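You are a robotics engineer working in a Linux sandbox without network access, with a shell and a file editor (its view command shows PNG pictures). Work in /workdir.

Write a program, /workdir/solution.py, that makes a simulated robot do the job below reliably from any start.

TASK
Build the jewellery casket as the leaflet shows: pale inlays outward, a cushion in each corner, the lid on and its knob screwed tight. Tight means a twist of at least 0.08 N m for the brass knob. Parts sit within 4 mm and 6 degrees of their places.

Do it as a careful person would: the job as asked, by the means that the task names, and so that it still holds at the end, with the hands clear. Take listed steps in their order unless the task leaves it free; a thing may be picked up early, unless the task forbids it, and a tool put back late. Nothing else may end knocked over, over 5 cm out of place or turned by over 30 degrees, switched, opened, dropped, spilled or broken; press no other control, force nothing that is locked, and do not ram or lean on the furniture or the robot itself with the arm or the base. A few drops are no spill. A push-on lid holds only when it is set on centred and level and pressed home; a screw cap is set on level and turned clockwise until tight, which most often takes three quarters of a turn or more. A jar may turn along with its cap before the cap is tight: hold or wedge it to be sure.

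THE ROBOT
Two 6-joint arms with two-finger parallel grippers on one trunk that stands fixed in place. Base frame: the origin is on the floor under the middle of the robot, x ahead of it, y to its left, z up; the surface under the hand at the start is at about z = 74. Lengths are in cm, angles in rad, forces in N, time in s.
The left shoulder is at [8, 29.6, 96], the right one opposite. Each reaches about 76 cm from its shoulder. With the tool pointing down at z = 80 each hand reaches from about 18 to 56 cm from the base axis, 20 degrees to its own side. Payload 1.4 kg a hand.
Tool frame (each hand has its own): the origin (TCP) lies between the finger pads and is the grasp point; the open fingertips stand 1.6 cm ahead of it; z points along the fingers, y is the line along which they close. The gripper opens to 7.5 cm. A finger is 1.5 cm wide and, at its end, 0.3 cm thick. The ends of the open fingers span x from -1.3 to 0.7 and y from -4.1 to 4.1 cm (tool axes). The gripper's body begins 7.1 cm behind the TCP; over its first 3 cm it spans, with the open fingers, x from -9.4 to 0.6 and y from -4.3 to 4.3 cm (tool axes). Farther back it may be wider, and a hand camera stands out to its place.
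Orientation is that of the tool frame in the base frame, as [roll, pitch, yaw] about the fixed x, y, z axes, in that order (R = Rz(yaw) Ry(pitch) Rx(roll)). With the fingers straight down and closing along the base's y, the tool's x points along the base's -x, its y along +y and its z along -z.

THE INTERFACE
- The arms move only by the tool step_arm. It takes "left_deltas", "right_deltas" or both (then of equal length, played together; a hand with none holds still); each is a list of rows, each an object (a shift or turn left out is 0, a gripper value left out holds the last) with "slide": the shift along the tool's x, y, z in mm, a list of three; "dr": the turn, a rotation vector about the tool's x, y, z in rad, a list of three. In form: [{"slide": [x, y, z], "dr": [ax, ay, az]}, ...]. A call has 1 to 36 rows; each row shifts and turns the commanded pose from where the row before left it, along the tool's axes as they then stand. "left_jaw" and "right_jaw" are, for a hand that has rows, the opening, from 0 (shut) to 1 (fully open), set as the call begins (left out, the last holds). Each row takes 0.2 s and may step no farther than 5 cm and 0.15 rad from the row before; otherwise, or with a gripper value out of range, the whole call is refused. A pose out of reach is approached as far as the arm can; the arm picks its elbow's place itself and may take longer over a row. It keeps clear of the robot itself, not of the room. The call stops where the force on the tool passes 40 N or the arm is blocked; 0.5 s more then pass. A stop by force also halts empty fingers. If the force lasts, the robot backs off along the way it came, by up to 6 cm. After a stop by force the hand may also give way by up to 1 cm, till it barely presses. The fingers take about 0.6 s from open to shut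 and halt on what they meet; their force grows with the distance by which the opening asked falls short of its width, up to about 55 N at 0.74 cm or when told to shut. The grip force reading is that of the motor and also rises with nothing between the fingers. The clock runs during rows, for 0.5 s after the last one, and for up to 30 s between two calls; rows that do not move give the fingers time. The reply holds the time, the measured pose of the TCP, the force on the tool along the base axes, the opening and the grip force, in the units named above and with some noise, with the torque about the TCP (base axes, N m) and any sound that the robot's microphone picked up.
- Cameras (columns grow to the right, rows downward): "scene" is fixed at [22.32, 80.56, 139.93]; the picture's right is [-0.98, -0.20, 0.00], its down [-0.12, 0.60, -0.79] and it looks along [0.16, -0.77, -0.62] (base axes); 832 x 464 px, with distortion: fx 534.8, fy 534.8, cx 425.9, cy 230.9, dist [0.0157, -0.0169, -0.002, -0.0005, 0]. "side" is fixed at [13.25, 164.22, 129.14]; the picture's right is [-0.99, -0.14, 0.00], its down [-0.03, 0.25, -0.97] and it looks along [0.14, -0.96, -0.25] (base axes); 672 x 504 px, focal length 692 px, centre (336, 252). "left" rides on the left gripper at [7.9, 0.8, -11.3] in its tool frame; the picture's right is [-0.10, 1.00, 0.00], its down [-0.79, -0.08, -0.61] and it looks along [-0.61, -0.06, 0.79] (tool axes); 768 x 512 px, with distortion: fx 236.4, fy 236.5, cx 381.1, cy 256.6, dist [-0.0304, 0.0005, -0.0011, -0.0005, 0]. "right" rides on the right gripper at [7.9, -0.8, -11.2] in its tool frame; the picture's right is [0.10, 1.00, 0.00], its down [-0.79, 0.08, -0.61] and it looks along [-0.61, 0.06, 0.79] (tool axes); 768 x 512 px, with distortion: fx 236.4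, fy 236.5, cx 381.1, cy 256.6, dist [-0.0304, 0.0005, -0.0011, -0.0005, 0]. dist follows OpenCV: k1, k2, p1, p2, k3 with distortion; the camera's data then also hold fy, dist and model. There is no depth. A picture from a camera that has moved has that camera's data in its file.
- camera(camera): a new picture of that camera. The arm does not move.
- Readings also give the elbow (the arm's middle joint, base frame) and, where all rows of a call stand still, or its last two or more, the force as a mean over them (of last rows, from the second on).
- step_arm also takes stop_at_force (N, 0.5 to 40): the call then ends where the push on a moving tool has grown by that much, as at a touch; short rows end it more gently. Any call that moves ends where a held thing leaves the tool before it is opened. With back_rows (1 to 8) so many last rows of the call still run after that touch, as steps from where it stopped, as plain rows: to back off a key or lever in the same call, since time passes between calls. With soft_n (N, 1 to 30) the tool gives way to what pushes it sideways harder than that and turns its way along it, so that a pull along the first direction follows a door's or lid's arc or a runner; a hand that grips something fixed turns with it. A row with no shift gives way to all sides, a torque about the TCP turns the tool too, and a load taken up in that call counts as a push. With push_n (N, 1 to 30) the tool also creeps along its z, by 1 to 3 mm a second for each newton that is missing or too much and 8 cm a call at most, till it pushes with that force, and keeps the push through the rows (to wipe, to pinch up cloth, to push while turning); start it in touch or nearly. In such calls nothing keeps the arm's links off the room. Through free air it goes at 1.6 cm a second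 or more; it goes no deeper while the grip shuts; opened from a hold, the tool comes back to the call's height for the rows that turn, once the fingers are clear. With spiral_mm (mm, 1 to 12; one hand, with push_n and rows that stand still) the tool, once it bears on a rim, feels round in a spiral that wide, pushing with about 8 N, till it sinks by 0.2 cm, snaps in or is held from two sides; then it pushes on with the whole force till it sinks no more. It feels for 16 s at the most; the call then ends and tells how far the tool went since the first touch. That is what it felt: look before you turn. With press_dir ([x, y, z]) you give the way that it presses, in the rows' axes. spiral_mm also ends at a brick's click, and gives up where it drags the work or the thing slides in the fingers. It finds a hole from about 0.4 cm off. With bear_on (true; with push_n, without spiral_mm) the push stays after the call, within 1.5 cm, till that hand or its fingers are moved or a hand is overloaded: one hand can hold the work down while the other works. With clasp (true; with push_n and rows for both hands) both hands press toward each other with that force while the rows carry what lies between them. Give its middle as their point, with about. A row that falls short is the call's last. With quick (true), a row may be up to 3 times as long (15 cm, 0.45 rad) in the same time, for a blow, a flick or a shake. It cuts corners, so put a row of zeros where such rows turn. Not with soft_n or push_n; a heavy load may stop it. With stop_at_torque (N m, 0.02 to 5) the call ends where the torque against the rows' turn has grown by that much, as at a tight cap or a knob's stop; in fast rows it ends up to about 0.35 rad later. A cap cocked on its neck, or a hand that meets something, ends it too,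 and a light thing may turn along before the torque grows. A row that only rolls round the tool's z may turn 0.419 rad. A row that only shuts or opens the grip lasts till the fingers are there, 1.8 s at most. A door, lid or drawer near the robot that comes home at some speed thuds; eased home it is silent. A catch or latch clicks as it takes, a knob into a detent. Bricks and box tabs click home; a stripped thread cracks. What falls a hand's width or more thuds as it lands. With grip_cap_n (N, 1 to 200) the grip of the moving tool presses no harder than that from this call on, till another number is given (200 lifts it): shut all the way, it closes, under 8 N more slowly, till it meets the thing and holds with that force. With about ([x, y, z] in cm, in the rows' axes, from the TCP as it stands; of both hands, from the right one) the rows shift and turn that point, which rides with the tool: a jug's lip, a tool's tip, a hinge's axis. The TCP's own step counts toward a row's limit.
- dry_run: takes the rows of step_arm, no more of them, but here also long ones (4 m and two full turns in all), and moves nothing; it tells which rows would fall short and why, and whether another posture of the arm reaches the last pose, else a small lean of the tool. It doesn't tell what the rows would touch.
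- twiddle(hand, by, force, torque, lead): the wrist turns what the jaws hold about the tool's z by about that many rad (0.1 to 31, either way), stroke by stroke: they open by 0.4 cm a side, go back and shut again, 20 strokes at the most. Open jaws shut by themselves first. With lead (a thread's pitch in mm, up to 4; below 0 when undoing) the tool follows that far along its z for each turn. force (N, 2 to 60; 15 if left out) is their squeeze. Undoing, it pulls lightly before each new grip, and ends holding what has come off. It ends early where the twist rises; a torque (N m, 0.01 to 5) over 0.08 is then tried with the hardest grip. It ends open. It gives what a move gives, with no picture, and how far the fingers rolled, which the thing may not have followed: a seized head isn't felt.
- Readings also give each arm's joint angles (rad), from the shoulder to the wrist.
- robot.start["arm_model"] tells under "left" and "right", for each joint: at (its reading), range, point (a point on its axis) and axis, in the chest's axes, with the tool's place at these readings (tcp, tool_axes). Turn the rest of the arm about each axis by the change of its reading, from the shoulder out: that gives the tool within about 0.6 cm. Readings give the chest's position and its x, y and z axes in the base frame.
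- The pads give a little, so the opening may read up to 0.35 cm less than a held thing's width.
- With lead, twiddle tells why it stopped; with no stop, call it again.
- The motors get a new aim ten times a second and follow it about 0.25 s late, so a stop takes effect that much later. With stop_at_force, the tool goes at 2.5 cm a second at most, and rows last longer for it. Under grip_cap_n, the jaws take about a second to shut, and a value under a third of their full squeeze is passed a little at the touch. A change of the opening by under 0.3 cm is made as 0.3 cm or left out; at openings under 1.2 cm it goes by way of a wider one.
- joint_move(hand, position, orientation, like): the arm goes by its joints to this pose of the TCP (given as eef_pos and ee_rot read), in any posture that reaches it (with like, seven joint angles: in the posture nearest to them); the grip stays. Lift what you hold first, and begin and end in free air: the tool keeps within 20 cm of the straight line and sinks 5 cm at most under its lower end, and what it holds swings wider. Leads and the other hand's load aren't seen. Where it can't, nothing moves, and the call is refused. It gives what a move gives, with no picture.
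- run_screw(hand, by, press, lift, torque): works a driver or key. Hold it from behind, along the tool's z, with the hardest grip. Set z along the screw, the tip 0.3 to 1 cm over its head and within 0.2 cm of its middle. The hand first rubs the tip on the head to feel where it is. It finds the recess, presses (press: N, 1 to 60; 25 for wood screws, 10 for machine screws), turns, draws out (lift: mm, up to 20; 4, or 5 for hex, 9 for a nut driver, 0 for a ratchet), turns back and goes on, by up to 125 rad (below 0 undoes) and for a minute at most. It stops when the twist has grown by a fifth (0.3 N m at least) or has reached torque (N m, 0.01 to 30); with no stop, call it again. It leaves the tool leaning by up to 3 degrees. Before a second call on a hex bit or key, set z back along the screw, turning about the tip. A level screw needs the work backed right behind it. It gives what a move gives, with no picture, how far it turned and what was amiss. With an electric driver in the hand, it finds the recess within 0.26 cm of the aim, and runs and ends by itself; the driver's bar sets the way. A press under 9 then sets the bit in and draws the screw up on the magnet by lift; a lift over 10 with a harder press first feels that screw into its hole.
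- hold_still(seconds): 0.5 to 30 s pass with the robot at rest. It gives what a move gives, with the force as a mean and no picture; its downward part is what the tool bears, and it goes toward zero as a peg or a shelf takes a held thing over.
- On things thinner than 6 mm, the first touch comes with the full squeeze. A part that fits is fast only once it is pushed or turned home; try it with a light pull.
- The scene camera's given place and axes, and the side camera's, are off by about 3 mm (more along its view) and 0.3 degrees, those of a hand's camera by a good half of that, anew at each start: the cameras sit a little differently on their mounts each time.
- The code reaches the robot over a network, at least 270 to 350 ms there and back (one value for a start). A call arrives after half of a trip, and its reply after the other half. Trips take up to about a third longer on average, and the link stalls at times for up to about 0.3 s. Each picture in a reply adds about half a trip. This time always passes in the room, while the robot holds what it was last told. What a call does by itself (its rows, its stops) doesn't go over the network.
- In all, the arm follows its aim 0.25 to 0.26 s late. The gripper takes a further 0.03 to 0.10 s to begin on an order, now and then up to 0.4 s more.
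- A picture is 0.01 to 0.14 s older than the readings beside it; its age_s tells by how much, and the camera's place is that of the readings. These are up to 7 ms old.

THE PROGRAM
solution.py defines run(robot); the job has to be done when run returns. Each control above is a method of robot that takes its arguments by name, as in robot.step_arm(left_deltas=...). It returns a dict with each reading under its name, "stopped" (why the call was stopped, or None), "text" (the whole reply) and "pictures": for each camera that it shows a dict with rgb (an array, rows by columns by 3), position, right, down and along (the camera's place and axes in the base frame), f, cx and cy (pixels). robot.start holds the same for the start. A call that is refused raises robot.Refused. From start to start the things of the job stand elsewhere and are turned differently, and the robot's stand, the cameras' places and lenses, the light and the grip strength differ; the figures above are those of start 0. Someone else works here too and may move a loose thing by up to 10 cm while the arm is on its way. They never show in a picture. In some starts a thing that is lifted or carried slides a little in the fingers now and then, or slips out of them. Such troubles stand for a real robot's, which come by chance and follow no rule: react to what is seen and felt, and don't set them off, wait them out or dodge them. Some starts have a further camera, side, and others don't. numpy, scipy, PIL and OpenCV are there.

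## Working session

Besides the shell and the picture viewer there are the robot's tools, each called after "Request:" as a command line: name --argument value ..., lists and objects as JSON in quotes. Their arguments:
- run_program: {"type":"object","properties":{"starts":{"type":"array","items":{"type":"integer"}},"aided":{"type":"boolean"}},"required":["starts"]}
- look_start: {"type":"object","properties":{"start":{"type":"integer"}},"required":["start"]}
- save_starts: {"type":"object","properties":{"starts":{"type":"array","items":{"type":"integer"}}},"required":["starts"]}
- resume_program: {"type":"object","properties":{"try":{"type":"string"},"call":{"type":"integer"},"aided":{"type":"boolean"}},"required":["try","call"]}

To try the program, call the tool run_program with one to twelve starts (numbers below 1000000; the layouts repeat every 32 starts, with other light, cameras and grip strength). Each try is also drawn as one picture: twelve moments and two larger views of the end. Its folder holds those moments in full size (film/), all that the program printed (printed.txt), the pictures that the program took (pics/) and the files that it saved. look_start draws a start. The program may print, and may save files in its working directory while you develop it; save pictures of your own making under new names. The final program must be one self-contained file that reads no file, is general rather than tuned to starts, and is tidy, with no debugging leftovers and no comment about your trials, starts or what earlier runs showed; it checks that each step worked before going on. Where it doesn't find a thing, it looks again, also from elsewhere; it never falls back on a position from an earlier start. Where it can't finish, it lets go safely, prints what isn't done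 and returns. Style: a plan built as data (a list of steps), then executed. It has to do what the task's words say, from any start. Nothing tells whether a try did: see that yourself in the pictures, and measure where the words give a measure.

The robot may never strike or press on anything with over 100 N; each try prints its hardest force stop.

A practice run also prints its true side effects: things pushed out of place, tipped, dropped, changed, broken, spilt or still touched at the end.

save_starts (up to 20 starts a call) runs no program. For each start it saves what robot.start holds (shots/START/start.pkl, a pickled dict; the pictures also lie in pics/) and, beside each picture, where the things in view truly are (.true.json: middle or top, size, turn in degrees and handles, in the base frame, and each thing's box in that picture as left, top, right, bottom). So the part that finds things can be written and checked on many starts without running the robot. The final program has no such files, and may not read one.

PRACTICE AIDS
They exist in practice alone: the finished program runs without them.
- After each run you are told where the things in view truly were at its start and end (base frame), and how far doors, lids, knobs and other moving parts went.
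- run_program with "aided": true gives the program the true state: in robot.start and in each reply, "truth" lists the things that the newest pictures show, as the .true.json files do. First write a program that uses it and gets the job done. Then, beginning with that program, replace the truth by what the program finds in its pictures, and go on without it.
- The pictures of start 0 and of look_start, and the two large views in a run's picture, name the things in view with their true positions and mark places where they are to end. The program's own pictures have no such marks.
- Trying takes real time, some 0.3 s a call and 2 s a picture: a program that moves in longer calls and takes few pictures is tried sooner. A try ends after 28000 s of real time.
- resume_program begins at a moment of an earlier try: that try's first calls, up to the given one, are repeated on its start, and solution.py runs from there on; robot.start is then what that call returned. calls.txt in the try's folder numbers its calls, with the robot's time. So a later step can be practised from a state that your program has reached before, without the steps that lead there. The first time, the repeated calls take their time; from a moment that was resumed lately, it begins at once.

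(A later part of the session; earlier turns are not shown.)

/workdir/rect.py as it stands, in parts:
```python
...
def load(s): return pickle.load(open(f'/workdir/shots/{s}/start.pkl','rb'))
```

```bash
cd /workdir && sed -n 400,630p src/work.py; sed -n 240,300p src/find.py
```

```text
    for x, y in (0, 0), (0, 0), (0.2, 0), (-0.2, 0), (0, 0.2), (0, -0.2):
        target = hover(hand, seat, level, np.eye(4))
        hand.nudge(shifted(target, (x, y, level)), hand.grip, 0.05)
        hand.swing(-height(hand, target) - 0.5, hand.grip)
        view, knob = hand.look(learn=False), hand.held
        note('landed', twist(target, knob.T) * MM, body=knob)  # dev
        early, sight = knob.T[2, 3] - target[2, 3] - level, knob.middle() - view.T[:3, 3]
        if early < -0.07:
            turns = [target @ frame(0.2 * Z, rz(-angle * DEG)) @ inv(hand.grip) for angle in range(5, 46, 5)]
            return hand.follow([T for T in turns if strain(hand, T) < np.inf] or turns[:1], free=False)
        if early > 0.2:
            # It hangs lower than it seemed, which the camera cannot tell along its line of sight.
            hand.grip = inv(view.tool) @ shifted(knob.T, unit(sight) * min(early / abs(unit(sight)[2]), 0.9))
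    raise Trouble('the knob does not go onto its stud')


def knob_height(hand, knob):
    """Looks how high the knob stands on its stud."""
    world, view = hand.world, hand.look()
    lid, = world.fitted('lid')
    lid.T = frame((*lid.T[:2, 3], lid.seat[2, 3]), rz(heading(lid.T)))
    fit_in_place(lid, [view], world.bodies, [0.2, 0.2, 0.01, 0.002, 0.002, 0.04])
    knob.T = lid.T @ frame((LID_TOP + 0.25) * Z)
    knob.merit = fit_in_place(knob, [view], world.bodies, [0.03, 0.03, 0.4, 0.01, 0.01, 0.01])
    note('knob', (knob.T[2, 3] - lid.T[2, 3] - LID_TOP) * 10, knob.merit, 'lid', merit(lid, [view], world.bodies), twist(lid.seat, lid.T) * MM, body=knob)  # dev
    return knob.T[2, 3] - lid.T[2, 3] - LID_TOP


def best_stroke(hands, knob):
    """The hand that turns the knob most easily, its pinch, and the angles at which a stroke begins and ends."""
    world, options, angles = hands[0].world, [], range(-180, 181, 15)
    axis, cloud = frame(knob.T[:3, 3]), world.cloud(knob.T[:3, 3], [knob])
    for hand, pinch in product(hands, pinches([2.05 * Z], [0], range(0, 46, 5), (0, 0, 1.1))):
        ring = [axis @ frame(R=rz(angle * DEG)) @ pinch for angle in angles]
        costs = [strain(hand, shifted(T, Z)) for T in ring]
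        costs = [cost if cost < 20 and min(world.room(T, 2.4, 3.6, cloud)) > 0.3 else np.inf
                 for cost, T in zip(costs, ring)]
        options += [(max(costs[k:k + n + 1]) + 12 * (1 + pinch[2, 2]) + 24 / n, hand, pinch, angles[k + n], angles[k])
                    for n in range(2, 9) for k in range(len(angles) - n)]
    cost, *stroke = min(options, key=lambda option: option[0])
    if np.isinf(cost):
        raise Trouble('no hand can turn the knob')
    return stroke


def screw(hand, knob, pinch, first, last):
    """Turns the knob clockwise, stroke by stroke, till it is down and has twice stood up to the twist."""
    lid, = hand.world.fitted('lid')

    def poses(start, end, step=4):
        axis = frame((*(lid.T[:2, 3] + lid.seat[:2, 3]) / 2, lid.seat[2, 3] + LID_TOP))
        angles = np.linspace(start, end, 2 + abs(end - start) // step)[1:]
        return [axis @ frame(R=rz(angle * DEG)) @ pinch for angle in angles]

    note('screw', hand.side, np.arccos(-pinch[2, 2]) / DEG, first, last)  # dev
    hand.travel(shifted(poses(first, first)[0], 2.2 * Z), jaw=3.6)
    knob_height(hand, knob)
    hand.go(poses(first, first)[0], step=0.6)
    start, grip, twists, proofs, down = first, TWIST_GRIP, [], 0, 0
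    for k in range(14 * 360 // (first - last)):
        if k % 5 == 4:
            hand.rebase()
        gap = knob_height(hand, knob)
        down += (first - last) * (gap < 0.05 and knob.merit > 0.1)
        if gap < 0.16 and proofs > 1 or down > 1200:
            return
        hand.set_jaw(0, grip)
        if not KINDS['knob'].fits(hand.gap):
            raise Trouble('the fingers did not close on the knob')
        hand.follow(poses(start, last), free=False)
        twists.append(hand.reply[hand.side + '_torque'][2])
        resisted = twists[-1] - np.median(twists[:-1]) if k > 1 else 0
        proofs += resisted > TIGHT and gap < 0.2
        note('stroke', len(twists), twists[-1], proofs, grip, hand.gap, hand.squeeze, (hand.command - hand.q)[5] * 1e3, hand.force)  # dev
        if resisted < 1.4 * TIGHT and (gap < 0.1 and resisted > TIGHT / 2 or down > 720):
            # The fingers slip too early to prove the twist.
            grip = min(1.3 * grip, 40)
        hand.relax()
        hand.set_jaw(3.6)
        start = last + 30 if resisted > TIGHT else first
        hand.follow(poses(last, start, 7))
    raise Trouble('the knob does not get tight')


def check_lid(hand, lid):
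    """Looks whether the lid still sits well; if not, it finds how it lies and counts it as loose."""
    world, views, seat = hand.world, [hand.look(), hand.overview()], lid.seat
    starts = [shifted(seat, z * Z) @ frame(R=rz(yaw * DEG)) for z, turns in ((0, range(-6, 7, 3)), (0.5, range(-30, 10, 3)))
              for yaw in turns]
    worth = fit_in_place(lid, views, world.bodies, [0.3, 0.3, 0.1, 0.01, 0.01, 0.05])
    if worth < 0.15:
        best_fit(lid, views, world.bodies, starts, scatter(2, 0.2), [0.2, 0.2, 0.2, 0.03, 0.03, 0.03])
    off = twist(seat, lid.T)
    note('lid', worth, merit(lid, views, world.bodies), off * MM, body=lid)  # dev
    if np.hypot(*off[:2]) > 0.22 or abs(off[5]) > 3.5 * DEG or off[2] > 0.2:
        lid.seat = None


def settle(hand, body, target):
    """Looks where a part that was let go at a target has come to rest."""
    world, views = hand.world, [hand.look(), hand.overview()]
    body.T = target
    body.stops.append(target)
    body.merit, seen = fit_in_place(body, views, world.bodies, on_the_ground(target, 0.15, 0.05)), body.T
    note('left', body.name, body.merit, twist(target, seen) * MM, body=body)  # dev
    if body.name == 'post' and body.merit > 0:
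        turn_by_grooves(body, views, world.bodies, body.T[:3, :3] @ body.grooves)
        note('grooves', body.grooves, apart(body.T, seen)[1] / DEG)  # dev
        if apart(body.T, seen)[1] > 1:
            raise Replan('the post has its grooves elsewhere than it seemed')


def check_grooves(world, post, views):
    """Counts a seated post as loose if the views show it turned."""
    post.T = post.seat
    worth = fit_in_place(post, views, world.bodies, on_the_ground(post.seat, 0.05, 0.02))
    if worth > 0:
        for v in views: T = post.T; turn_by_grooves(post, [v], world.bodies, np.zeros(3)); note('  one view', (post.T[:3, :3] @ post.grooves) @ T[:3, :3]); post.T = T  # dev
        turn_by_grooves(post, views, world.bodies, post.T[:3, :3] @ (-0.4, -0.4, 0))
    note('reviewed', worth, post.grooves, apart(post.T, post.seat)[1] / DEG)  # dev
    if apart(post.T, post.seat)[1] > 1:
        post.seat = None


def check_seated(hand, body, seat):
    """Makes sure, by look or by touch, that a part which was let go is in its seat."""
    if body.shape is LID:
        body.T = body.seat = seat
        return check_lid(hand, body)
    if body.name == 'knob':
        if knob_height(hand, body) > 0.75 or body.merit < 0.05:
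            body.T = seat if body.merit < 0.05 else body.T
            raise Trouble('the knob has not stayed on its stud')
    elif body.name == 'cushion':
        body.T = seat
        with suppress(Unreachable):
            bed_down(hand, body, seat)
    else:
        settle(hand, body, seat)
        with suppress(Unreachable):
            press_home(hand, body, seat)
    body.seat = seat


def place(move, doubt=0.045):
    """Puts the held part at its target, which may be seen amiss by about the doubt, and checks that it stays there."""
    hand, body, target = move.hand, move.body, move.target
    kind, left = kind_of(body), 0
    if not move.final:
        lower(hand, target)
    elif body.name == 'cushion':
        lower_cushion(hand, target)
    elif body.name == 'knob':
        start_thread(hand, target)
    else:
        left = insert(hand, target, doubt)
    if left > SEATED:
        # The board leans in the mouth of its grooves: pushed upright between loose fingers, it slides down.
        across, sine = target[:3, 0], abs(body.T[:3, 2] @ target[:3, 0])
        way = across * ((target[:3, 3] - apply(hand.tool, PAD[:3, 3])) @ across)
        hand.let_go(kind.width + 0.45 + 1.7 * sine)
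        hand.go(shifted(hand.tool, way + 0.3 * unit(way)), step=0.15)
        hand.set_jaw(kind.opening)
    else:
        hand.let_go(kind.opening - 0.7 * move.final)
    hand.rise(hand.world.ceiling() + 0.5)
    (check_seated if move.final else settle)(hand, body, target)


def haul(hand, T, shift):
    """Takes the mat by its holed strip at T, eases its weight and slides it, pulling as hard as that takes."""
    world = hand.world
    hand.rebase()
    hand.travel(hand.raised(T), jaw=4.4)
    for goal in hand.raised(T, STRIP_Z + 0.6), T:
        hand.look()
        hand.go(goal, step=0.8)
    hand.set_jaw(0)
    start, hand.load = hand.tool, 3 * Z
    try:
        for _ in range(45):
            done = (hand.tool - start)[:3, 3] * (1, 1, 0)
            step = (shift - done) * min(1, 1.5 / np.linalg.norm(shift - done))
            if (shift - done) @ unit(shift) < 0.4 or not 2.3 < hand.gap < 3.5 or np.linalg.norm(hand.load) > 30:
                break
            hand.follow(between(shifted(start, done), shifted(start, done + step), 0.3), free=False)
            hand.load = hand.load + 1.3 * (done + step - (hand.tool - start)[:3, 3]) * (1, 1, 0)
            note('hauled', twist(start, hand.tool) * MM, hand.load, hand.force, hand.gap)  # dev
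    finally:
        world.move_bench(shifted(world.S, (hand.tool - start)[:3, 3] * (1, 1, 0)))
        hand.load = np.zeros(3)
        hand.relax()
        hand.set_jaw(4.4)
        hand.rise()


def track_bench(hand, pivot):
    """Looks with the fixed camera how the mat has turned about the point that it was slid by."""
    world, view = hand.world, hand.overview(aligned=False)
    guess = world.S  # dev
    sigma = [0.5, 0.5, 0.001, 0.0001, 0.0001, 0.03]
    starts = [frame(pivot, rz(angle * DEG)) @ frame(-pivot) @ world.S for angle in np.arange(-15, 15.1, 1.5)]
    best_fit(world.bench, [view], [world.table, world.bench], starts, scatter(1.2, 0.3), sigma)
    for _ in range(2):
        world.move_bench(frame(world.bench.T[:3, 3] * (1, 1, 0), rz(heading(world.bench.T))))
        share, _ = align(world.bench, [view], world.bodies, [world.bench], sigma, (3, 2))
    world.move_bench(frame(world.bench.T[:3, 3] * (1, 1, 0), rz(heading(world.bench.T))))
    note('tracked', share, twist(guess, world.S) * MM, 'S', world.S[:2, 3], heading(world.S) / DEG)  # dev
    if share < 0.4:
        raise Trouble('the mat is not seen where it should be')


def put_down(hand):
    """Stands the held part on bare felt, wherever the hand does so most easily, or else where it was taken from."""
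    body, world = hand.held, hand.world
    check_grip(hand)

    def awkwardness(T):
        tool = T @ inv(hand.grip)
        room, above = world.room(tool, hand.gap, kind_of(body).opening, world.cloud(T[:3, 3], [body]))
        return strain(hand, tool) + strain(hand, shifted(tool, 2 * Z)) + 30 * (room < 0.15 or above < 0.1)

    spots = free_spots(world, body, [frame(R=rz(yaw * DEG)) for yaw in range(0, 360, 30)], 5)
    spot = min([hand.taken_from] + spots, key=lambda T: 25 if T is hand.taken_from else awkwardness(T))
    place(Move(hand, body, inv(hand.grip), spot, False))
            tones = tone(view.sample(uv[None])[0])
            middle = [tones[patch[:, 1] == a].mean(0) - tones[rim].mean(0) for a in across[2:]]
            size = np.linalg.norm(uv[patch[:, 1] == across[0]] - uv[patch[:, 1] == across[1]], axis=1).mean()
            uneven = ramp(np.linalg.norm(middle, axis=1).mean(), 0.02, 0.25) - 0.25
            evidence = evidence - ramp(size, 3, 15) * facing * uneven * T[:3, 0]
    post.T = min(turns, key=lambda T: evidence @ T[:3, :2] @ (1, 1))
    post.grooves = (evidence @ post.T[:3, :3]).clip(-1, 0) * (1, 1, 0)


def onto_button(cushion, view, bodies, reach=1.0):
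    """Shifts a cushion in the plane of its top till its brass button is where a view has it; tells whether it has."""
    top = grid(*[np.arange(-reach, reach + 0.01, 0.05)] * 2, (CUSHION_TALL + 0.14,))
    rings = turned([(0.08, 0), (0.17, 0), (0.62, 0)])[::5]
    P, eye = apply(cushion.T, top), view.T[:3, 3]
    top = top[view.shows(P) & (cast([b for b in bodies if b is not cushion], eye, P - eye)[0] > 1)]
    if not len(top):
        return False
    colours = np.log(view.sample(view.project(apply(cushion.T, top[:, None] + rings))) + 8)
    pallor = colours[..., 1] - colours[..., 0]
    contrast = pallor[:, :16].mean(1) - np.sort(pallor[:, 16:], 1)[:, -2]
    weight = (contrast - 0.6 * contrast.max()).clip(0) * (np.linalg.norm(top - top[contrast.argmax()], axis=1) < 0.4)
    note('button', contrast.max(), 10 * top[contrast.argmax(), :2])  # dev
    if contrast.max() > 0.25:
        cushion.T = cushion.T @ frame(weight @ top * (1, 1, 0) / weight.sum())
    return contrast.max() > 0.25


def onto_rim(cushion, view, bodies):
    """Fits a seated cushion to where its even top ends in a view from above; gives the share of the rim that matches."""
    def misses(x):
        return np.r_[np.linalg.norm((found - x[:2]) @ rz(x[2])[:2, :2], 4, axis=1) - x[3], (x[3] - 2.1) / 2]

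    cushion.T, eye, smooth = cushion.seat, view.T[:3, 3], cv2.GaussianBlur(view.colours, (0, 0), 0.6)
    spokes = np.stack([turned([(radius, CUSHION_TALL - 0.1)], 4, 96) for radius in np.arange(1.4, 2.9, 0.02)], 1)
    for _ in range(3):
        P = apply(cushion.T, spokes)
        tones = tone(view.sample(view.project(P), smooth))
        changed = np.linalg.norm(tones[:, 12:] - tones[:, :-12], axis=2) > 0.3
        ends, outward = P[np.arange(len(P)), changed.argmax(1) + 12], unit(P[:, 1] - P[:, 0])
        seen = (changed.any(1) & view.shows(ends) & ((outward * (eye - ends)).sum(1) < 0.7)
                & (cast([b for b in bodies if b is not cushion], eye, ends - eye)[0] > 1))
        found = apply(inv(cushion.seat), ends[seen])[:, :2]
        fit = min((least_squares(misses, (0, 0, yaw, 2.1), loss='cauchy', f_scale=0.04) for yaw in (-0.25, 0, 0.25)),
                  key=lambda fit: fit.cost)
        cushion.T = cushion.seat @ frame((*fit.x[:2], 0), rz(fit.x[2]))
    note('rim', len(found), (np.abs(fit.fun) < 0.05).mean(), fit.x[3], twist(cushion.seat, cushion.T) * MM, body=cushion)  # dev
    return (np.abs(fit.fun) < 0.05).sum() / max(len(found), 45)


def scatter(span, step=0.15):
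    return grid(*[np.arange(-span, span + 0.01, step)] * 2, (0,))


def stand_on_ground(S, body, views, bodies, sigma):
    """Finds whether a thing that stands near the edge of the mat is on it or beside it."""
    T, fits = body.T, []
    if set(ground(S, T[:3, 3] + turned([(1.5, 0)]))) == {TABLE_Z, MAT_Z}:
        for level in TABLE_Z, MAT_Z:
            best_fit(body, views, bodies, [frame((*T[:2, 3], level), T[:3, :3])], scatter(1.35), sigma)
            borne = level in ground(S, body.T[:3, 3] + turned([(0.15, 0)]))
            fits.append((borne, agreement(body, views, bodies)[0][0], body.T))
```

```bash
cd /workdir && cat src/hand.py; cat v/exp_sq.py | tail -60
```

```text
from room import *

# ---------------------------------------------------------------- a hand that sees where it is

CAMERA_PLACE = np.array([7.9, 0.78, -11.22])


class Trouble(Exception):
    """A step went wrong in a way that calls for a new look and another attempt."""
    weight = 1


class Missing(Trouble):
    """A part is not found, or not where a hand can take it."""
    weight = 2


class Replan(Trouble):
    """Nothing went wrong, but the step has to be planned anew."""
    weight = 0.25


class Unreachable(Replan):
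    """A move was not begun, since the arm could not make it."""


class Hand(Arm):
    """An arm with its camera and what it holds (held, at grip in the tool frame)."""

    def __init__(self, robot, side, world):
        super().__init__(robot, side)
        self.world, self.held, self.grip, self.taken_from = world, None, None, None
        self.sense, picture = 1 if side == 'left' else -1, robot.start['pictures'][side]
        told = View(picture).told
        self.told_mount = frame(CAMERA_PLACE * (1, self.sense, 1), self.chain.forward(self.q)[:3, :3].T @ told[:3, :3])
        self.mount, self.open_pictures = self.told_mount, []
        self.misreadings, self.bite, self.stickiness = [], BITE.copy(), 0.004
        world.hands.append(self)
        self.catch_up(told)
        self.fit_mount(picture)

    def fit_mount(self, picture):
        """Finds how the camera truly sits from the open fingers, which stay sharp in the mean of the first pictures."""
        if self.gap > 7.4 and len(self.open_pictures) < 5:
            self.open_pictures.append(picture['rgb'])
            view = View({**picture, 'rgb': np.mean(self.open_pictures, 0)})
            view.T, root = self.told_mount, np.diag(np.repeat([1 / 0.15, 1 / 0.003], 3))
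            share, _ = align_edges(view, [view], finger_edges, root, (7, 5, 3, 2), self.told_mount)
            if share > 0.5:
                self.mount = view.T
            note('mount', self.side, share, twist(self.told_mount, view.T) * MM)  # dev

    def reaches(self, q, margin=0.04):
        limits = self.chain.limits
        return q[2] > 0.2 + 2 * margin and (q > limits[:, 0] + margin).all() and (q < limits[:, 1] - margin).all()

    def lowest(self, T):
        """Height of the lowest point of the hand and what it holds."""
        P = hand_corners(self.gap)
        if self.held:
            P = np.vstack([P, apply(self.grip, grid(*self.held.shape.bounds.T))])
        return apply(T, P)[:, 2].min()

    def raised(self, T, height=None):
        """T lifted till all is above that height or the ceiling, and leant as far as it takes to stay within reach."""
        height = self.world.ceiling() if height is None else height
        for _ in range(40):
            T = shifted(T, max(0, height - self.lowest(T)) * Z)
            q = self.joints_for(T)
            if q[2] > 0.33 and q[3] < self.chain.limits[3, 1] - 0.06:
                break
            T = twisted(T, np.r_[0, 0, 0, -0.02 * rz(q[0])[:, 1]])
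        return T

    def held_off(self, command):
        """The command, moved forward if it leads a little too near to the robot's body to be played."""
        T = self.chain.forward(command)
        lacking = 0.25 - body_distance(T, self.gap)
        return self.chain.inverse(shifted(T, lacking * X)) if 0 < lacking < 1 else command

    def commands(self, poses):
        """Joint commands that take the tool through true poses, leading every joint by its friction.

        Also gives the joints at the end, and the way that each turned last.
        """
        q, slack, way, commands = self.q, self.slack, np.zeros(6), []
        last = ([self.tool] + poses)[-2]
        if (np.array(apart(last, poses[-1])) > (0.5, 0.03)).any():
            poses = poses[:-1] + [twisted(last, twist(last, poses[-1]) * f) for f in (0.7, 0.92, 1)]
        for T in poses:
            new = self.joints_for(T, np.clip(slack + (self.joints_for(T, slack) - q) / BACKLASH, -1, 1))
            if not self.reaches(new, 0.01):
                raise Unreachable(f'the {self.side} arm cannot reach that far')
            slack, way = np.clip(slack + (new - q) / BACKLASH, -1, 1), np.clip(way + (new - q) / 0.002, -1, 1)
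            q = new
            commands.append(q + self.lead(q, way))
        slight = len(poses) < 12 and apart(self.tool, poses[-1])[0] < 3 and body_distance(poses[-1]) > 5
        if not slight and not self.permits([self.held_off(command) for command in commands]):
            raise Unreachable(f'the {self.side} arm would not be let there')
        return commands, q, way

    def follow(self, poses, free=True, **options):
        """Takes the tool through true poses; where it is free it must arrive, and is left at ease."""
        commands, q, way = self.commands(poses)
        self.play(commands + free * [commands[-1], q + self.lead(q, 0.5 * way)], **options)
        note('follow', self.side, len(poses), 'q err', ((self.q - q) * 1e3).round(), q=q, got=self.q, way=way, F=self.force)  # dev
        if free and self.short_of(q, 0.8, 0.035):
            way = np.clip((q - self.q) / 0.005, -1, 1)
            self.play([q + self.lead(q, share * way) for share in (1, 1, 1, 0.5)])
            note('made up', ((self.q - q) * 1e3).round())  # dev
        if free and self.short_of(q, 1.8, 0.06):
            self.drift = 1
            raise Trouble(f'the {self.side} arm did not arrive')

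    def short_of(self, q, distance, angle):
        return (np.array(apart(self.chain.forward(self.q), self.chain.forward(q))) > (distance, angle)).any()

    def play(self, commands, **options):
        stopped = self.send([self.held_off(command) for command in commands], **options)
        if stopped:
            raise Trouble(f'the {self.side} arm was stopped: {stopped}')

    def go(self, goal, step=1.5, **options):
        """Moves the tool along a straight line."""
        self.follow(between(self.tool, goal, step), **options)

    def route(self, goal, height=None):
        """Poses up, across above everything on the table, and down to the goal."""
        here = self.tool
        A, B = self.raised(here, height), self.raised(goal, height)
        a, b = self.joints_for(A), self.joints_for(B)
        n = int(max(apart(A, B)[0] / 3, np.abs(b - a).max() / 0.11)) + 2
        across = [self.raised(self.calibration.tool(a + (b - a) * f, self.slack), height)
                  for f in np.interp(np.arange(1, n), (0, 1, n - 1, n), (0, 0.4 / n, 1 - 0.4 / n, 1))]
        for k, T in enumerate(across):
            while body_distance(across[k]) < min(2.5, max(body_distance(A), body_distance(B))):
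                across[k] = self.raised(shifted(across[k], 0.3 * X), height)
        up = between(here, A, 1.2) if A[2, 3] > here[2, 3] else []
        down = between(B, goal, 1.2) if B[2, 3] > goal[2, 3] + 0.1 else []
        return [self.raised(T, 0) for T in up + across + [B] + down]

    def travel(self, goal, height=None, **options):
        self.follow(self.route(goal, height), **options)

    def rise(self, height=None):
        """Lifts the hand straight up, clear of everything."""
        poses = [self.raised(T, 0) for T in between(self.tool, self.raised(self.tool, height), 0.8)]
        self.follow(poses, free=False)
        self.rebase(if_astray=True)

    def catch_up(self, told):
        """Takes in a slip of the joints since the last reading, which the camera's told place shows."""
        T = told @ inv(self.told_mount)
        self.misreadings.append(T[:3, 3] - self.chain.forward(self.q)[:3, 3])
        usual = np.median(self.misreadings, 0)
        if len(self.misreadings) > 3 and np.linalg.norm(self.misreadings[-1] - usual) > 0.09:
            note('slipped', self.side, 10 * (self.misreadings[-1] - usual))  # dev
            self.turn_to(self.chain.inverse(shifted(T, -usual)))

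    def look(self, learn=True):
        """Takes a picture and finds from the bench in it where the tool truly is."""
        world, picture = self.world, self.robot.camera(camera=self.side)['pictures'][self.side]
        view = View(picture)
        self.catch_up(view.told)
        self.fit_mount(picture)
        guess = self.tool
        view.T = guess @ self.mount
        view.mask_out([apply(guess, P) for P in gripper_solids(self.gap)], 9)
        if self.held:
            self.held.T = guess @ self.grip
        firm = [b for b in world.bodies if b.firm]
        sights = len(self.calibration.sights)
        for rough in (False, True) if sights > 1 else (True,):
            view.T = guess @ self.mount
            if rough:
                aim_roughly(view, world.bodies)
            sigma = [1, 1, 1, 0.1, 0.1, 0.1] if rough or sights < 4 else [0.4, 0.4, 0.4, 0.02, 0.02, 0.02]
            share, count = align(view, [view], world.bodies, firm, sigma, (24, 12, 6, 3, 2) if rough else (10, 5, 3, 2))
            view.sure = share > 0.5 and count > 60
            if view.sure:
                break
        if not view.sure:
            view.T = guess @ self.mount
        view.tool = view.T @ inv(self.mount)
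        if self.held:
            self.held.T = view.tool @ self.grip
        if view.sure and learn:
            self.calibration.learn(self.q, self.slack, view.tool)
        note('look', self.side, round(share, 2), count, twist(guess, view.tool) * MM, view=view)  # dev
        return view

    def solids(self):
        """The corners of the convex pieces of the whole arm."""
        points, ball = self.chain.joints(self.q)[0], 4.2 * unit(grid(*[(-1, 0, 1)] * 3))
        links = [np.vstack([a + ball, b + ball]) for a, b in zip(points[1:4], points[2:5])]
        return links + [apply(self.tool, P) for P in gripper_solids(self.gap) + [grid(*bounds.T) for bounds in HOUSING[1:]]]

    def overview(self, aligned=True):
        """A picture from the fixed camera, with both arms masked."""
        world = self.world
        view = View(self.robot.camera(camera='scene')['pictures']['scene'])
        view.T = view.told if world.scene is None else world.scene
        view.mask_out([P for hand in world.hands for P in hand.solids()], 3)
        if not aligned:
            note('scene', view=view)  # dev
            return view
        firm = [b for b in world.bodies if b.firm]
        for reaches in ((4, 2), (10, 6, 3, 2))[world.scene is None:]:
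            share, _ = align(view, [view], world.bodies, firm, [1, 1, 1, 0.01, 0.01, 0.01], reaches)
            if share > 0.6:
                break
        world.scene = view.T
        note('scene', round(share, 2), view=view)  # dev
        return view

    def nudge(self, goal, rider=np.eye(4), within=0.03, length=0., landing=True):
        """Brings a frame that rides with the tool over the goal, by jolts of the joints that rub least.

        For a landing it aims so that the shoulder's swing will set the frame down on the goal.
        """
        weight = np.array([100, 100, 0, 10, 10, max(40, 100 * length)])
        log = []  # dev
        for k in range(16):
            J, miss = self.chain.jacobian(self.q, rider[:3, 3]), twist(self.tool @ rider, goal)
            if landing and miss[2] > -0.25:
                self.swing(0.65 + miss[2], rider)
                log.append('^')  # dev
                continue
            slope = landing * J[:2, 1] / J[2, 1]
            miss[:2], J[:2] = miss[:2] - slope * miss[2], J[:2] - slope[:, None] * J[2]
            off = np.hypot(*miss[:2]) + 0.7 * max(length, 0.4) * abs(miss[5])
            log.append(round(off * 10, 1))  # dev
            if off < within * (1 + k / 12):
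                break
            if off > 2.5:
                raise Trouble(f'the {self.side} hand does not come where it is sent')
            A = np.vstack([J[:, LIGHT] * weight[:, None], np.diag([1500, 100, 100, 100])])
            turn = np.linalg.lstsq(A, np.r_[miss * weight, np.zeros(4)], rcond=None)[0]
            way = np.sign(turn) * (np.abs(turn) * np.linalg.norm(A[:6], axis=0) > 40 * within)
            turn = np.abs(turn) + (1 - way * self.slack[LIGHT]) * PLAY[LIGHT]
            before, ease, jolt = self.q, self.command.copy(), np.zeros(6)
            ease[LIGHT] = (self.q + self.lead(self.q, 0))[LIGHT]
            jolt[LIGHT] = way * (self.bite + np.minimum(turn / JOLT_SHARE, turn + 0.016))
            self.play([ease + jolt, ease + jolt * np.minimum(1, np.bincount(LIGHT, 0.7 * turn) / (np.abs(jolt) + 1e-9))])
            short = (turn - way * (self.q - before)[LIGHT]) * np.abs(way) * (turn < 0.012)
            self.bite = (self.bite + np.clip(0.5 * short, -0.002, 0.002)).clip(BITE - 0.008, BITE + 0.012)
            NOTES.append((STATE['calls'], ('jolt',), dict(side=self.side, q=before, way=way, turn=turn, jolt=jolt, got=self.q - before)))  # dev
        note('nudged', *log, 'hover', -10 * miss[2])  # dev

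    def swing(self, rise, rider):
        """Swings the shoulder alone, so far as takes the rider up by that much; after a rise it is left at ease."""
        turn, before = rise / self.chain.jacobian(self.q, rider[:3, 3])[2, 1], self.q[1]
        commands = np.tile(self.command, (8, 1))
        commands[:, 1] = before + self.lead(self.q, np.sign(turn))[1] + np.minimum(np.arange(8) / 4, 1) * turn
        commands[:, 1] -= self.stickiness * (rise > 0)
        commands[-1, 1] = before + turn + self.lead(self.q, 0)[1]
        self.play(commands[:8 if rise > 0 else 6])
        if rise > 0:
            self.stickiness = np.clip(self.stickiness + 0.4 * (self.q[1] - before - turn), -0.004, 0.02)

    def relax(self):
        """Takes all push off the joints."""
        self.play([self.q + self.lead(self.q, 0)])

    def set_jaw(self, opening, force=200):
        """Opens or shuts the fingers and waits till they are there."""
        stopped = self.send([self.command] * (7 if force < 200 else 4), jaw=opening, grip_cap_n=force)
        if stopped or self.gap > opening + 0.15 and self.squeeze < 0.6 * min(force, 40) or self.gap < opening - 0.3:
            self.play([self.command] * 6, jaw=opening)
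        note('jaw', opening, force, '->', self.gap, self.squeeze)  # dev

    def hold(self, body, grip):
        self.held, self.grip, self.load = body, grip, 0.006 * body.shape.volume * Z
        body.firm, self.taken_from = False, body.T

    def let_go(self, opening):
        """Opens the fingers, with the arm at ease."""
        self.held.T = self.tool @ self.grip
        self.held, self.load = None, np.zeros(3)
        self.relax()
        self.set_jaw(opening)
import sys,pickle; sys.path.insert(0,'/workdir/src'); sys.path.insert(0,'/workdir/v')
from job import *
from exp_cush import built_world
def run(robot):
    now=robot.start; robot=Spy(robot); robot.start=pickle.load(open('/workdir/shots/6041/start.pkl','rb'))
    try:
        d=[d for d in pickle.load(open('/workdir/v/cy.pkl','rb')) if (d['st'],d['call'])==(6041,708)][0]
        W=built_world(d['S']); seat=d['seat']; L,h=Hand(robot,'left',W),Hand(robot,'right',W); L.take(now); h.take(now)
        h.look(learn=False); h.take(robot.step_arm(right_deltas=[{}]*4,right_jaw=5.5/7.5))
        up=h.tool[:3,:3].T@Z; h.take(robot.step_arm(right_deltas=[{'slide':(8*up).tolist()}]*7)); h.rebase(); L.rebase(); h.look()
        c=Body('cushion',CUSHION,seat); c.seat=seat; W.bodies.append(c)
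        J=Job(robot); J.world,J.hands,J.busy=W,[L,h],[h]
        J.search(J.survey()); J.carry_out('fit','cushion',4)
        note('PHASE look'); J.square('cushion',4)
        note('PHASE spoil')
        for c,(x,y,a) in zip(W.fitted('cushion'),((.3,-.3,-9),(-.4,.3,13),(.4,-.3,0),(-.3,.3,-14))):
            seat=c.seat; c.T=seat; c.seat=twisted(seat,np.r_[x,y,0,0,0,a*DEG]); hand,poses=best_twirl(J.hands,c); c.seat=seat; J.use(hand); twirl(hand,poses)
        note('PHASE square'); J.carry_out('square','cushion',4); J.use(None)
    except Exception:
        import traceback; note('CRASH',traceback.format_exc())
    robot.save()
```

```bash
cd /workdir && cat dev/cm.py | head -60; cat dev/off.py | head -40; ls runs | tail -30
```

```text
from off import *
def built_world(S):
    W=World(S); W.bodies=[b for b in W.bodies if b.name in('table','bench','platform','lid')]
    for n in ('post','long panel','short panel','long divider','cross divider'):
        for s in KINDS[n].seats: b=Body(n,KINDS[n].shape,S@s); b.seat=b.T; W.bodies.append(b)
    return W
def samples():
    D=pickle.load(open('../v/cy.pkl','rb')); out=[]
    d0=[d for d in D if (d['st'],d['call'])==(6041,708)][0]; run='044_start6041'
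    L=pickle.load(open(f'/workdir/runs/{run}/log.pkl','rb')); files=sorted(glob.glob(f'/workdir/runs/{run}/pics/*.png'),key=lambda f:int(os.path.basename(f).split('_')[0]))
    for c,a,k in L['notes']:
        if a[0]=='look' and c in(9,29,45,65):
            v=View(load_pic(files[k['shot']-1])); v.T=k['T']; out.append((f'044 {c}',v,built_world(d0['S']),d0['seat'],13 if c==65 else np.nan))
    for d in D:
        if d['st']==6037: continue
        f,T,tool=d['after']; v=View(load_pic(f)); v.T=T; v.mask_out([apply(tool,P) for P in gripper_solids(0)],9); out.append((f"{d['st']} {d['call']}",v,built_world(d['S']),d['seat'],d['true']))
    return out
if __name__=='__main__':
    from scipy.optimize import least_squares
    for name,v,W,seat,true in samples()[:4]:
        b=Body('cushion',CUSHION,seat); onto_button(b,v,W.bodies+[b],0.7)
        a=np.arange(72)*5*DEG; r=np.arange(1.6,3,0.02); P=np.stack([np.cos(a)[:,None]*r,np.sin(a)[:,None]*r,np.full((72,len(r)),2.6)],-1)
        t=tone(v.sample(v.project(apply(b.T,P)))); d=np.linalg.norm(t[:,6:]-t[:,:-6],axis=2); first=(np.linalg.norm(t-t[:,:1],axis=2)>0.3).argmax(1)
        e=np.array([r[3:-3][max(f-10,0):f+4][d[i,max(f-10,0):f+4].argmax()] for i,f in enumerate(first)]); xy=np.c_[np.cos(a)*e,np.sin(a)*e]
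        def res(p):
            u=(xy-p[:2])@rz(p[2])[:2,:2]; return (np.abs(u)**p[4]).sum(1)**(1/p[4])-p[3]
        s=least_squares(res,[0,0,0,2.1,3.5],loss='soft_l1',f_scale=.03); print(name,s.x*(10,10,57.3,1,1),np.median(np.abs(s.fun)).round(3))
"""Offline views of a run without notes."""
from data import *
from work import *
STATE['quiet']=True
def pics_of(run):
    d=f'/workdir/runs/{run}'
    cams=[int(l.split()[0]) for l in open(d+'/calls.txt') if l.split()[-1]=='camera']
    files=sorted((f for f in glob.glob(d+'/pics/*.png') if not f.split('/')[-1].startswith('000')),key=lambda f:int(f.split('/')[-1].split('_')[0]))
    return dict(zip(cams,files))
def hand_view(f,W,gap=1.7,guess=None):
    v=View(load_pic(f)); side=1 if 'left' in f else -1
    R=np.array([[-0.10*side,1,0],[-0.79,-0.08*side,-0.61],[-0.61,-0.06*side,0.79]]).T; U,_,V=np.linalg.svd(R)
    mount=frame(CAMERA_PLACE*(1,side,1),U@V); tool=v.told@inv(mount)
    v.mask_out([apply(tool,P) for P in gripper_solids(gap)],9)
    firm=[b for b in W.bodies if b.firm]
    if guess is None: aim_roughly(v,W.bodies)
    else: v.T=guess@v.told
    v.share=align(v,[v],W.bodies,firm,[1,1,1,.1,.1,.1],(24,12,6,3,2,2)); v.tool=v.T@inv(mount); return v
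037_start4021
038_start4021
039_start4997
039_start4998
039_start5007
039_start5008
039_start5010
039_start5012
039_start5014
039_start5016
039_start5020
039_start5021
040_start5016
041_start6017
041_start6018
041_start6019
041_start6023
041_start6024
041_start6026
041_start6027
041_start6029
041_start6037
041_start6040
041_start6041
041_start6047
044_start6041
045_start5014
046_start6041
047_start6041
048_start6041
```

```bash
cd /workdir && python - <<'E'
import pickle,numpy as np
D=pickle.load(open('v/cy.pkl','rb'))
print(len(D), D[0].keys())
for d in D:
    S=d['S']; p=(np.linalg.inv(S)@d['seat'])[:2,3]
    print(d['st'],d['call'],p.round(1),d['true'],{k:(np.round(v,1) if not isinstance(v,tuple) and np.size(v)<7 else '') for k,v in d.items() if k not in('st','call','S','seat','true')})
E
ls runs/041_start6041 runs/039_start5012; grep -n "cushion" src/kit.py src/plan.py
```

```text
30 dict_keys(['st', 'call', 'S', 'seat', 'true', 'held', 'after', 'n'])
6017 694 [2.7 5.2] 2.5999999999999943 {'held': '', 'after': '', 'n': np.int64(11)}
6017 734 [ 2.7 -5.2] -0.4000000000000057 {'held': '', 'after': '', 'n': np.int64(9)}
6017 774 [-2.7  5.2] -2.4000000000000057 {'held': '', 'after': '', 'n': np.int64(8)}
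6017 813 [-2.7 -5.2] 4.600000000000001 {'held': '', 'after': '', 'n': np.int64(6)}
6019 699 [2.7 5.2] 0.5 {'held': '', 'after': '', 'n': np.int64(10)}
6019 739 [ 2.7 -5.2] -0.5 {'held': '', 'after': '', 'n': np.int64(9)}
6019 776 [-2.7  5.2] -0.5 {'held': '', 'after': '', 'n': np.int64(8)}
6019 814 [-2.7 -5.2] -0.5 {'held': '', 'after': '', 'n': np.int64(9)}
6024 674 [2.7 5.2] nan {'held': '', 'after': '', 'n': np.int64(21)}
6024 723 [ 2.7 -5.2] nan {'held': '', 'after': '', 'n': np.int64(17)}
6024 769 [-2.7  5.2] -4.399999999999999 {'held': '', 'after': '', 'n': np.int64(12)}
6024 810 [-2.7 -5.2] nan {'held': '', 'after': '', 'n': np.int64(7)}
6027 763 [ 2.7 -5.2] 0.20000000000000284 {'held': '', 'after': '', 'n': np.int64(8)}
6027 802 [2.7 5.2] 0.20000000000000284 {'held': '', 'after': '', 'n': np.int64(9)}
6027 841 [-2.7 -5.2] -2.799999999999997 {'held': '', 'after': '', 'n': np.int64(9)}
6027 878 [-2.7  5.2] 3.200000000000003 {'held': '', 'after': '', 'n': np.int64(12)}
6037 1327 [2.7 5.2] 4 {'held': '', 'after': '', 'n': np.int64(10)}
6037 1408 [-2.7  5.2] 2 {'held': '', 'after': '', 'n': np.int64(15)}
6040 1218 [2.7 5.2] -2.5 {'held': '', 'after': '', 'n': np.int64(9)}
6040 1347 [ 2.7 -5.2] 2.5 {'held': '', 'after': '', 'n': np.int64(7)}
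6040 1384 [-2.7  5.2] -0.5 {'held': '', 'after': '', 'n': np.int64(8)}
6040 1421 [-2.7 -5.2] -1.5 {'held': '', 'after': '', 'n': np.int64(9)}
6041 708 [ 2.7 -5.2] -16.299999999999997 {'held': '', 'after': '', 'n': np.int64(20)}
6041 758 [2.7 5.2] 0.7000000000000028 {'held': '', 'after': '', 'n': np.int64(13)}
6041 802 [-2.7 -5.2] 5.700000000000003 {'held': '', 'after': '', 'n': np.int64(23)}
6041 860 [-2.7  5.2] -1.2999999999999972 {'held': '', 'after': '', 'n': np.int64(10)}
6047 676 [2.7 5.2] -0.8000000000000114 {'held': '', 'after': '', 'n': np.int64(9)}
6047 716 [ 2.7 -5.2] -0.8000000000000114 {'held': '', 'after': '', 'n': np.int64(8)}
6047 752 [-2.7  5.2] -1.7999999999999972 {'held': '', 'after': '', 'n': np.int64(9)}
6047 790 [-2.7 -5.2] -1.8000000000000114 {'held': '', 'after': '', 'n': np.int64(10)}
runs/039_start5012:
calls.txt
ck0032.pkl
ck0077.pkl
ck0118.pkl
ck0124.pkl
ck0168.pkl
ck0203.pkl
ck0266.pkl
ck0297.pkl
ck0327.pkl
ck0360.pkl
ck0427.pkl
ck0473.pkl
ck0531.pkl
ck0589.pkl
ck0630.pkl
ck0686.pkl
ck0739.pkl
ck0788.pkl
ck0826.pkl
ck0872.pkl
ck0909.pkl
ck0947.pkl
ck0987.pkl
ck1024.pkl
ck1186.pkl
film
film.png
log.pkl
notes.txt
pics
printed.txt
solution.py

runs/041_start6041:
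calls.txt
film
film.png
pics
printed.txt
solution.py
src/plan.py:61:    'cushion': Kind(CUSHION, [frame((a * 2.7, b * 5.22, FLOOR_Z)) for a, b in CORNERS], 4,
src/plan.py:137:    heights = (kind.gates[0][0] * (body.name == 'cushion'), kind.gates[0][0] + 0.8) if final else (0, 1.5)
src/plan.py:151:            room = min(room, world.room(tool, wide, wide, own)[0] + 0.2 * (body.name != 'cushion'))
src/plan.py:254:    leaning = [name == 'cushion' and not flat_level(world.S, b.middle()) for b in bodies]
```

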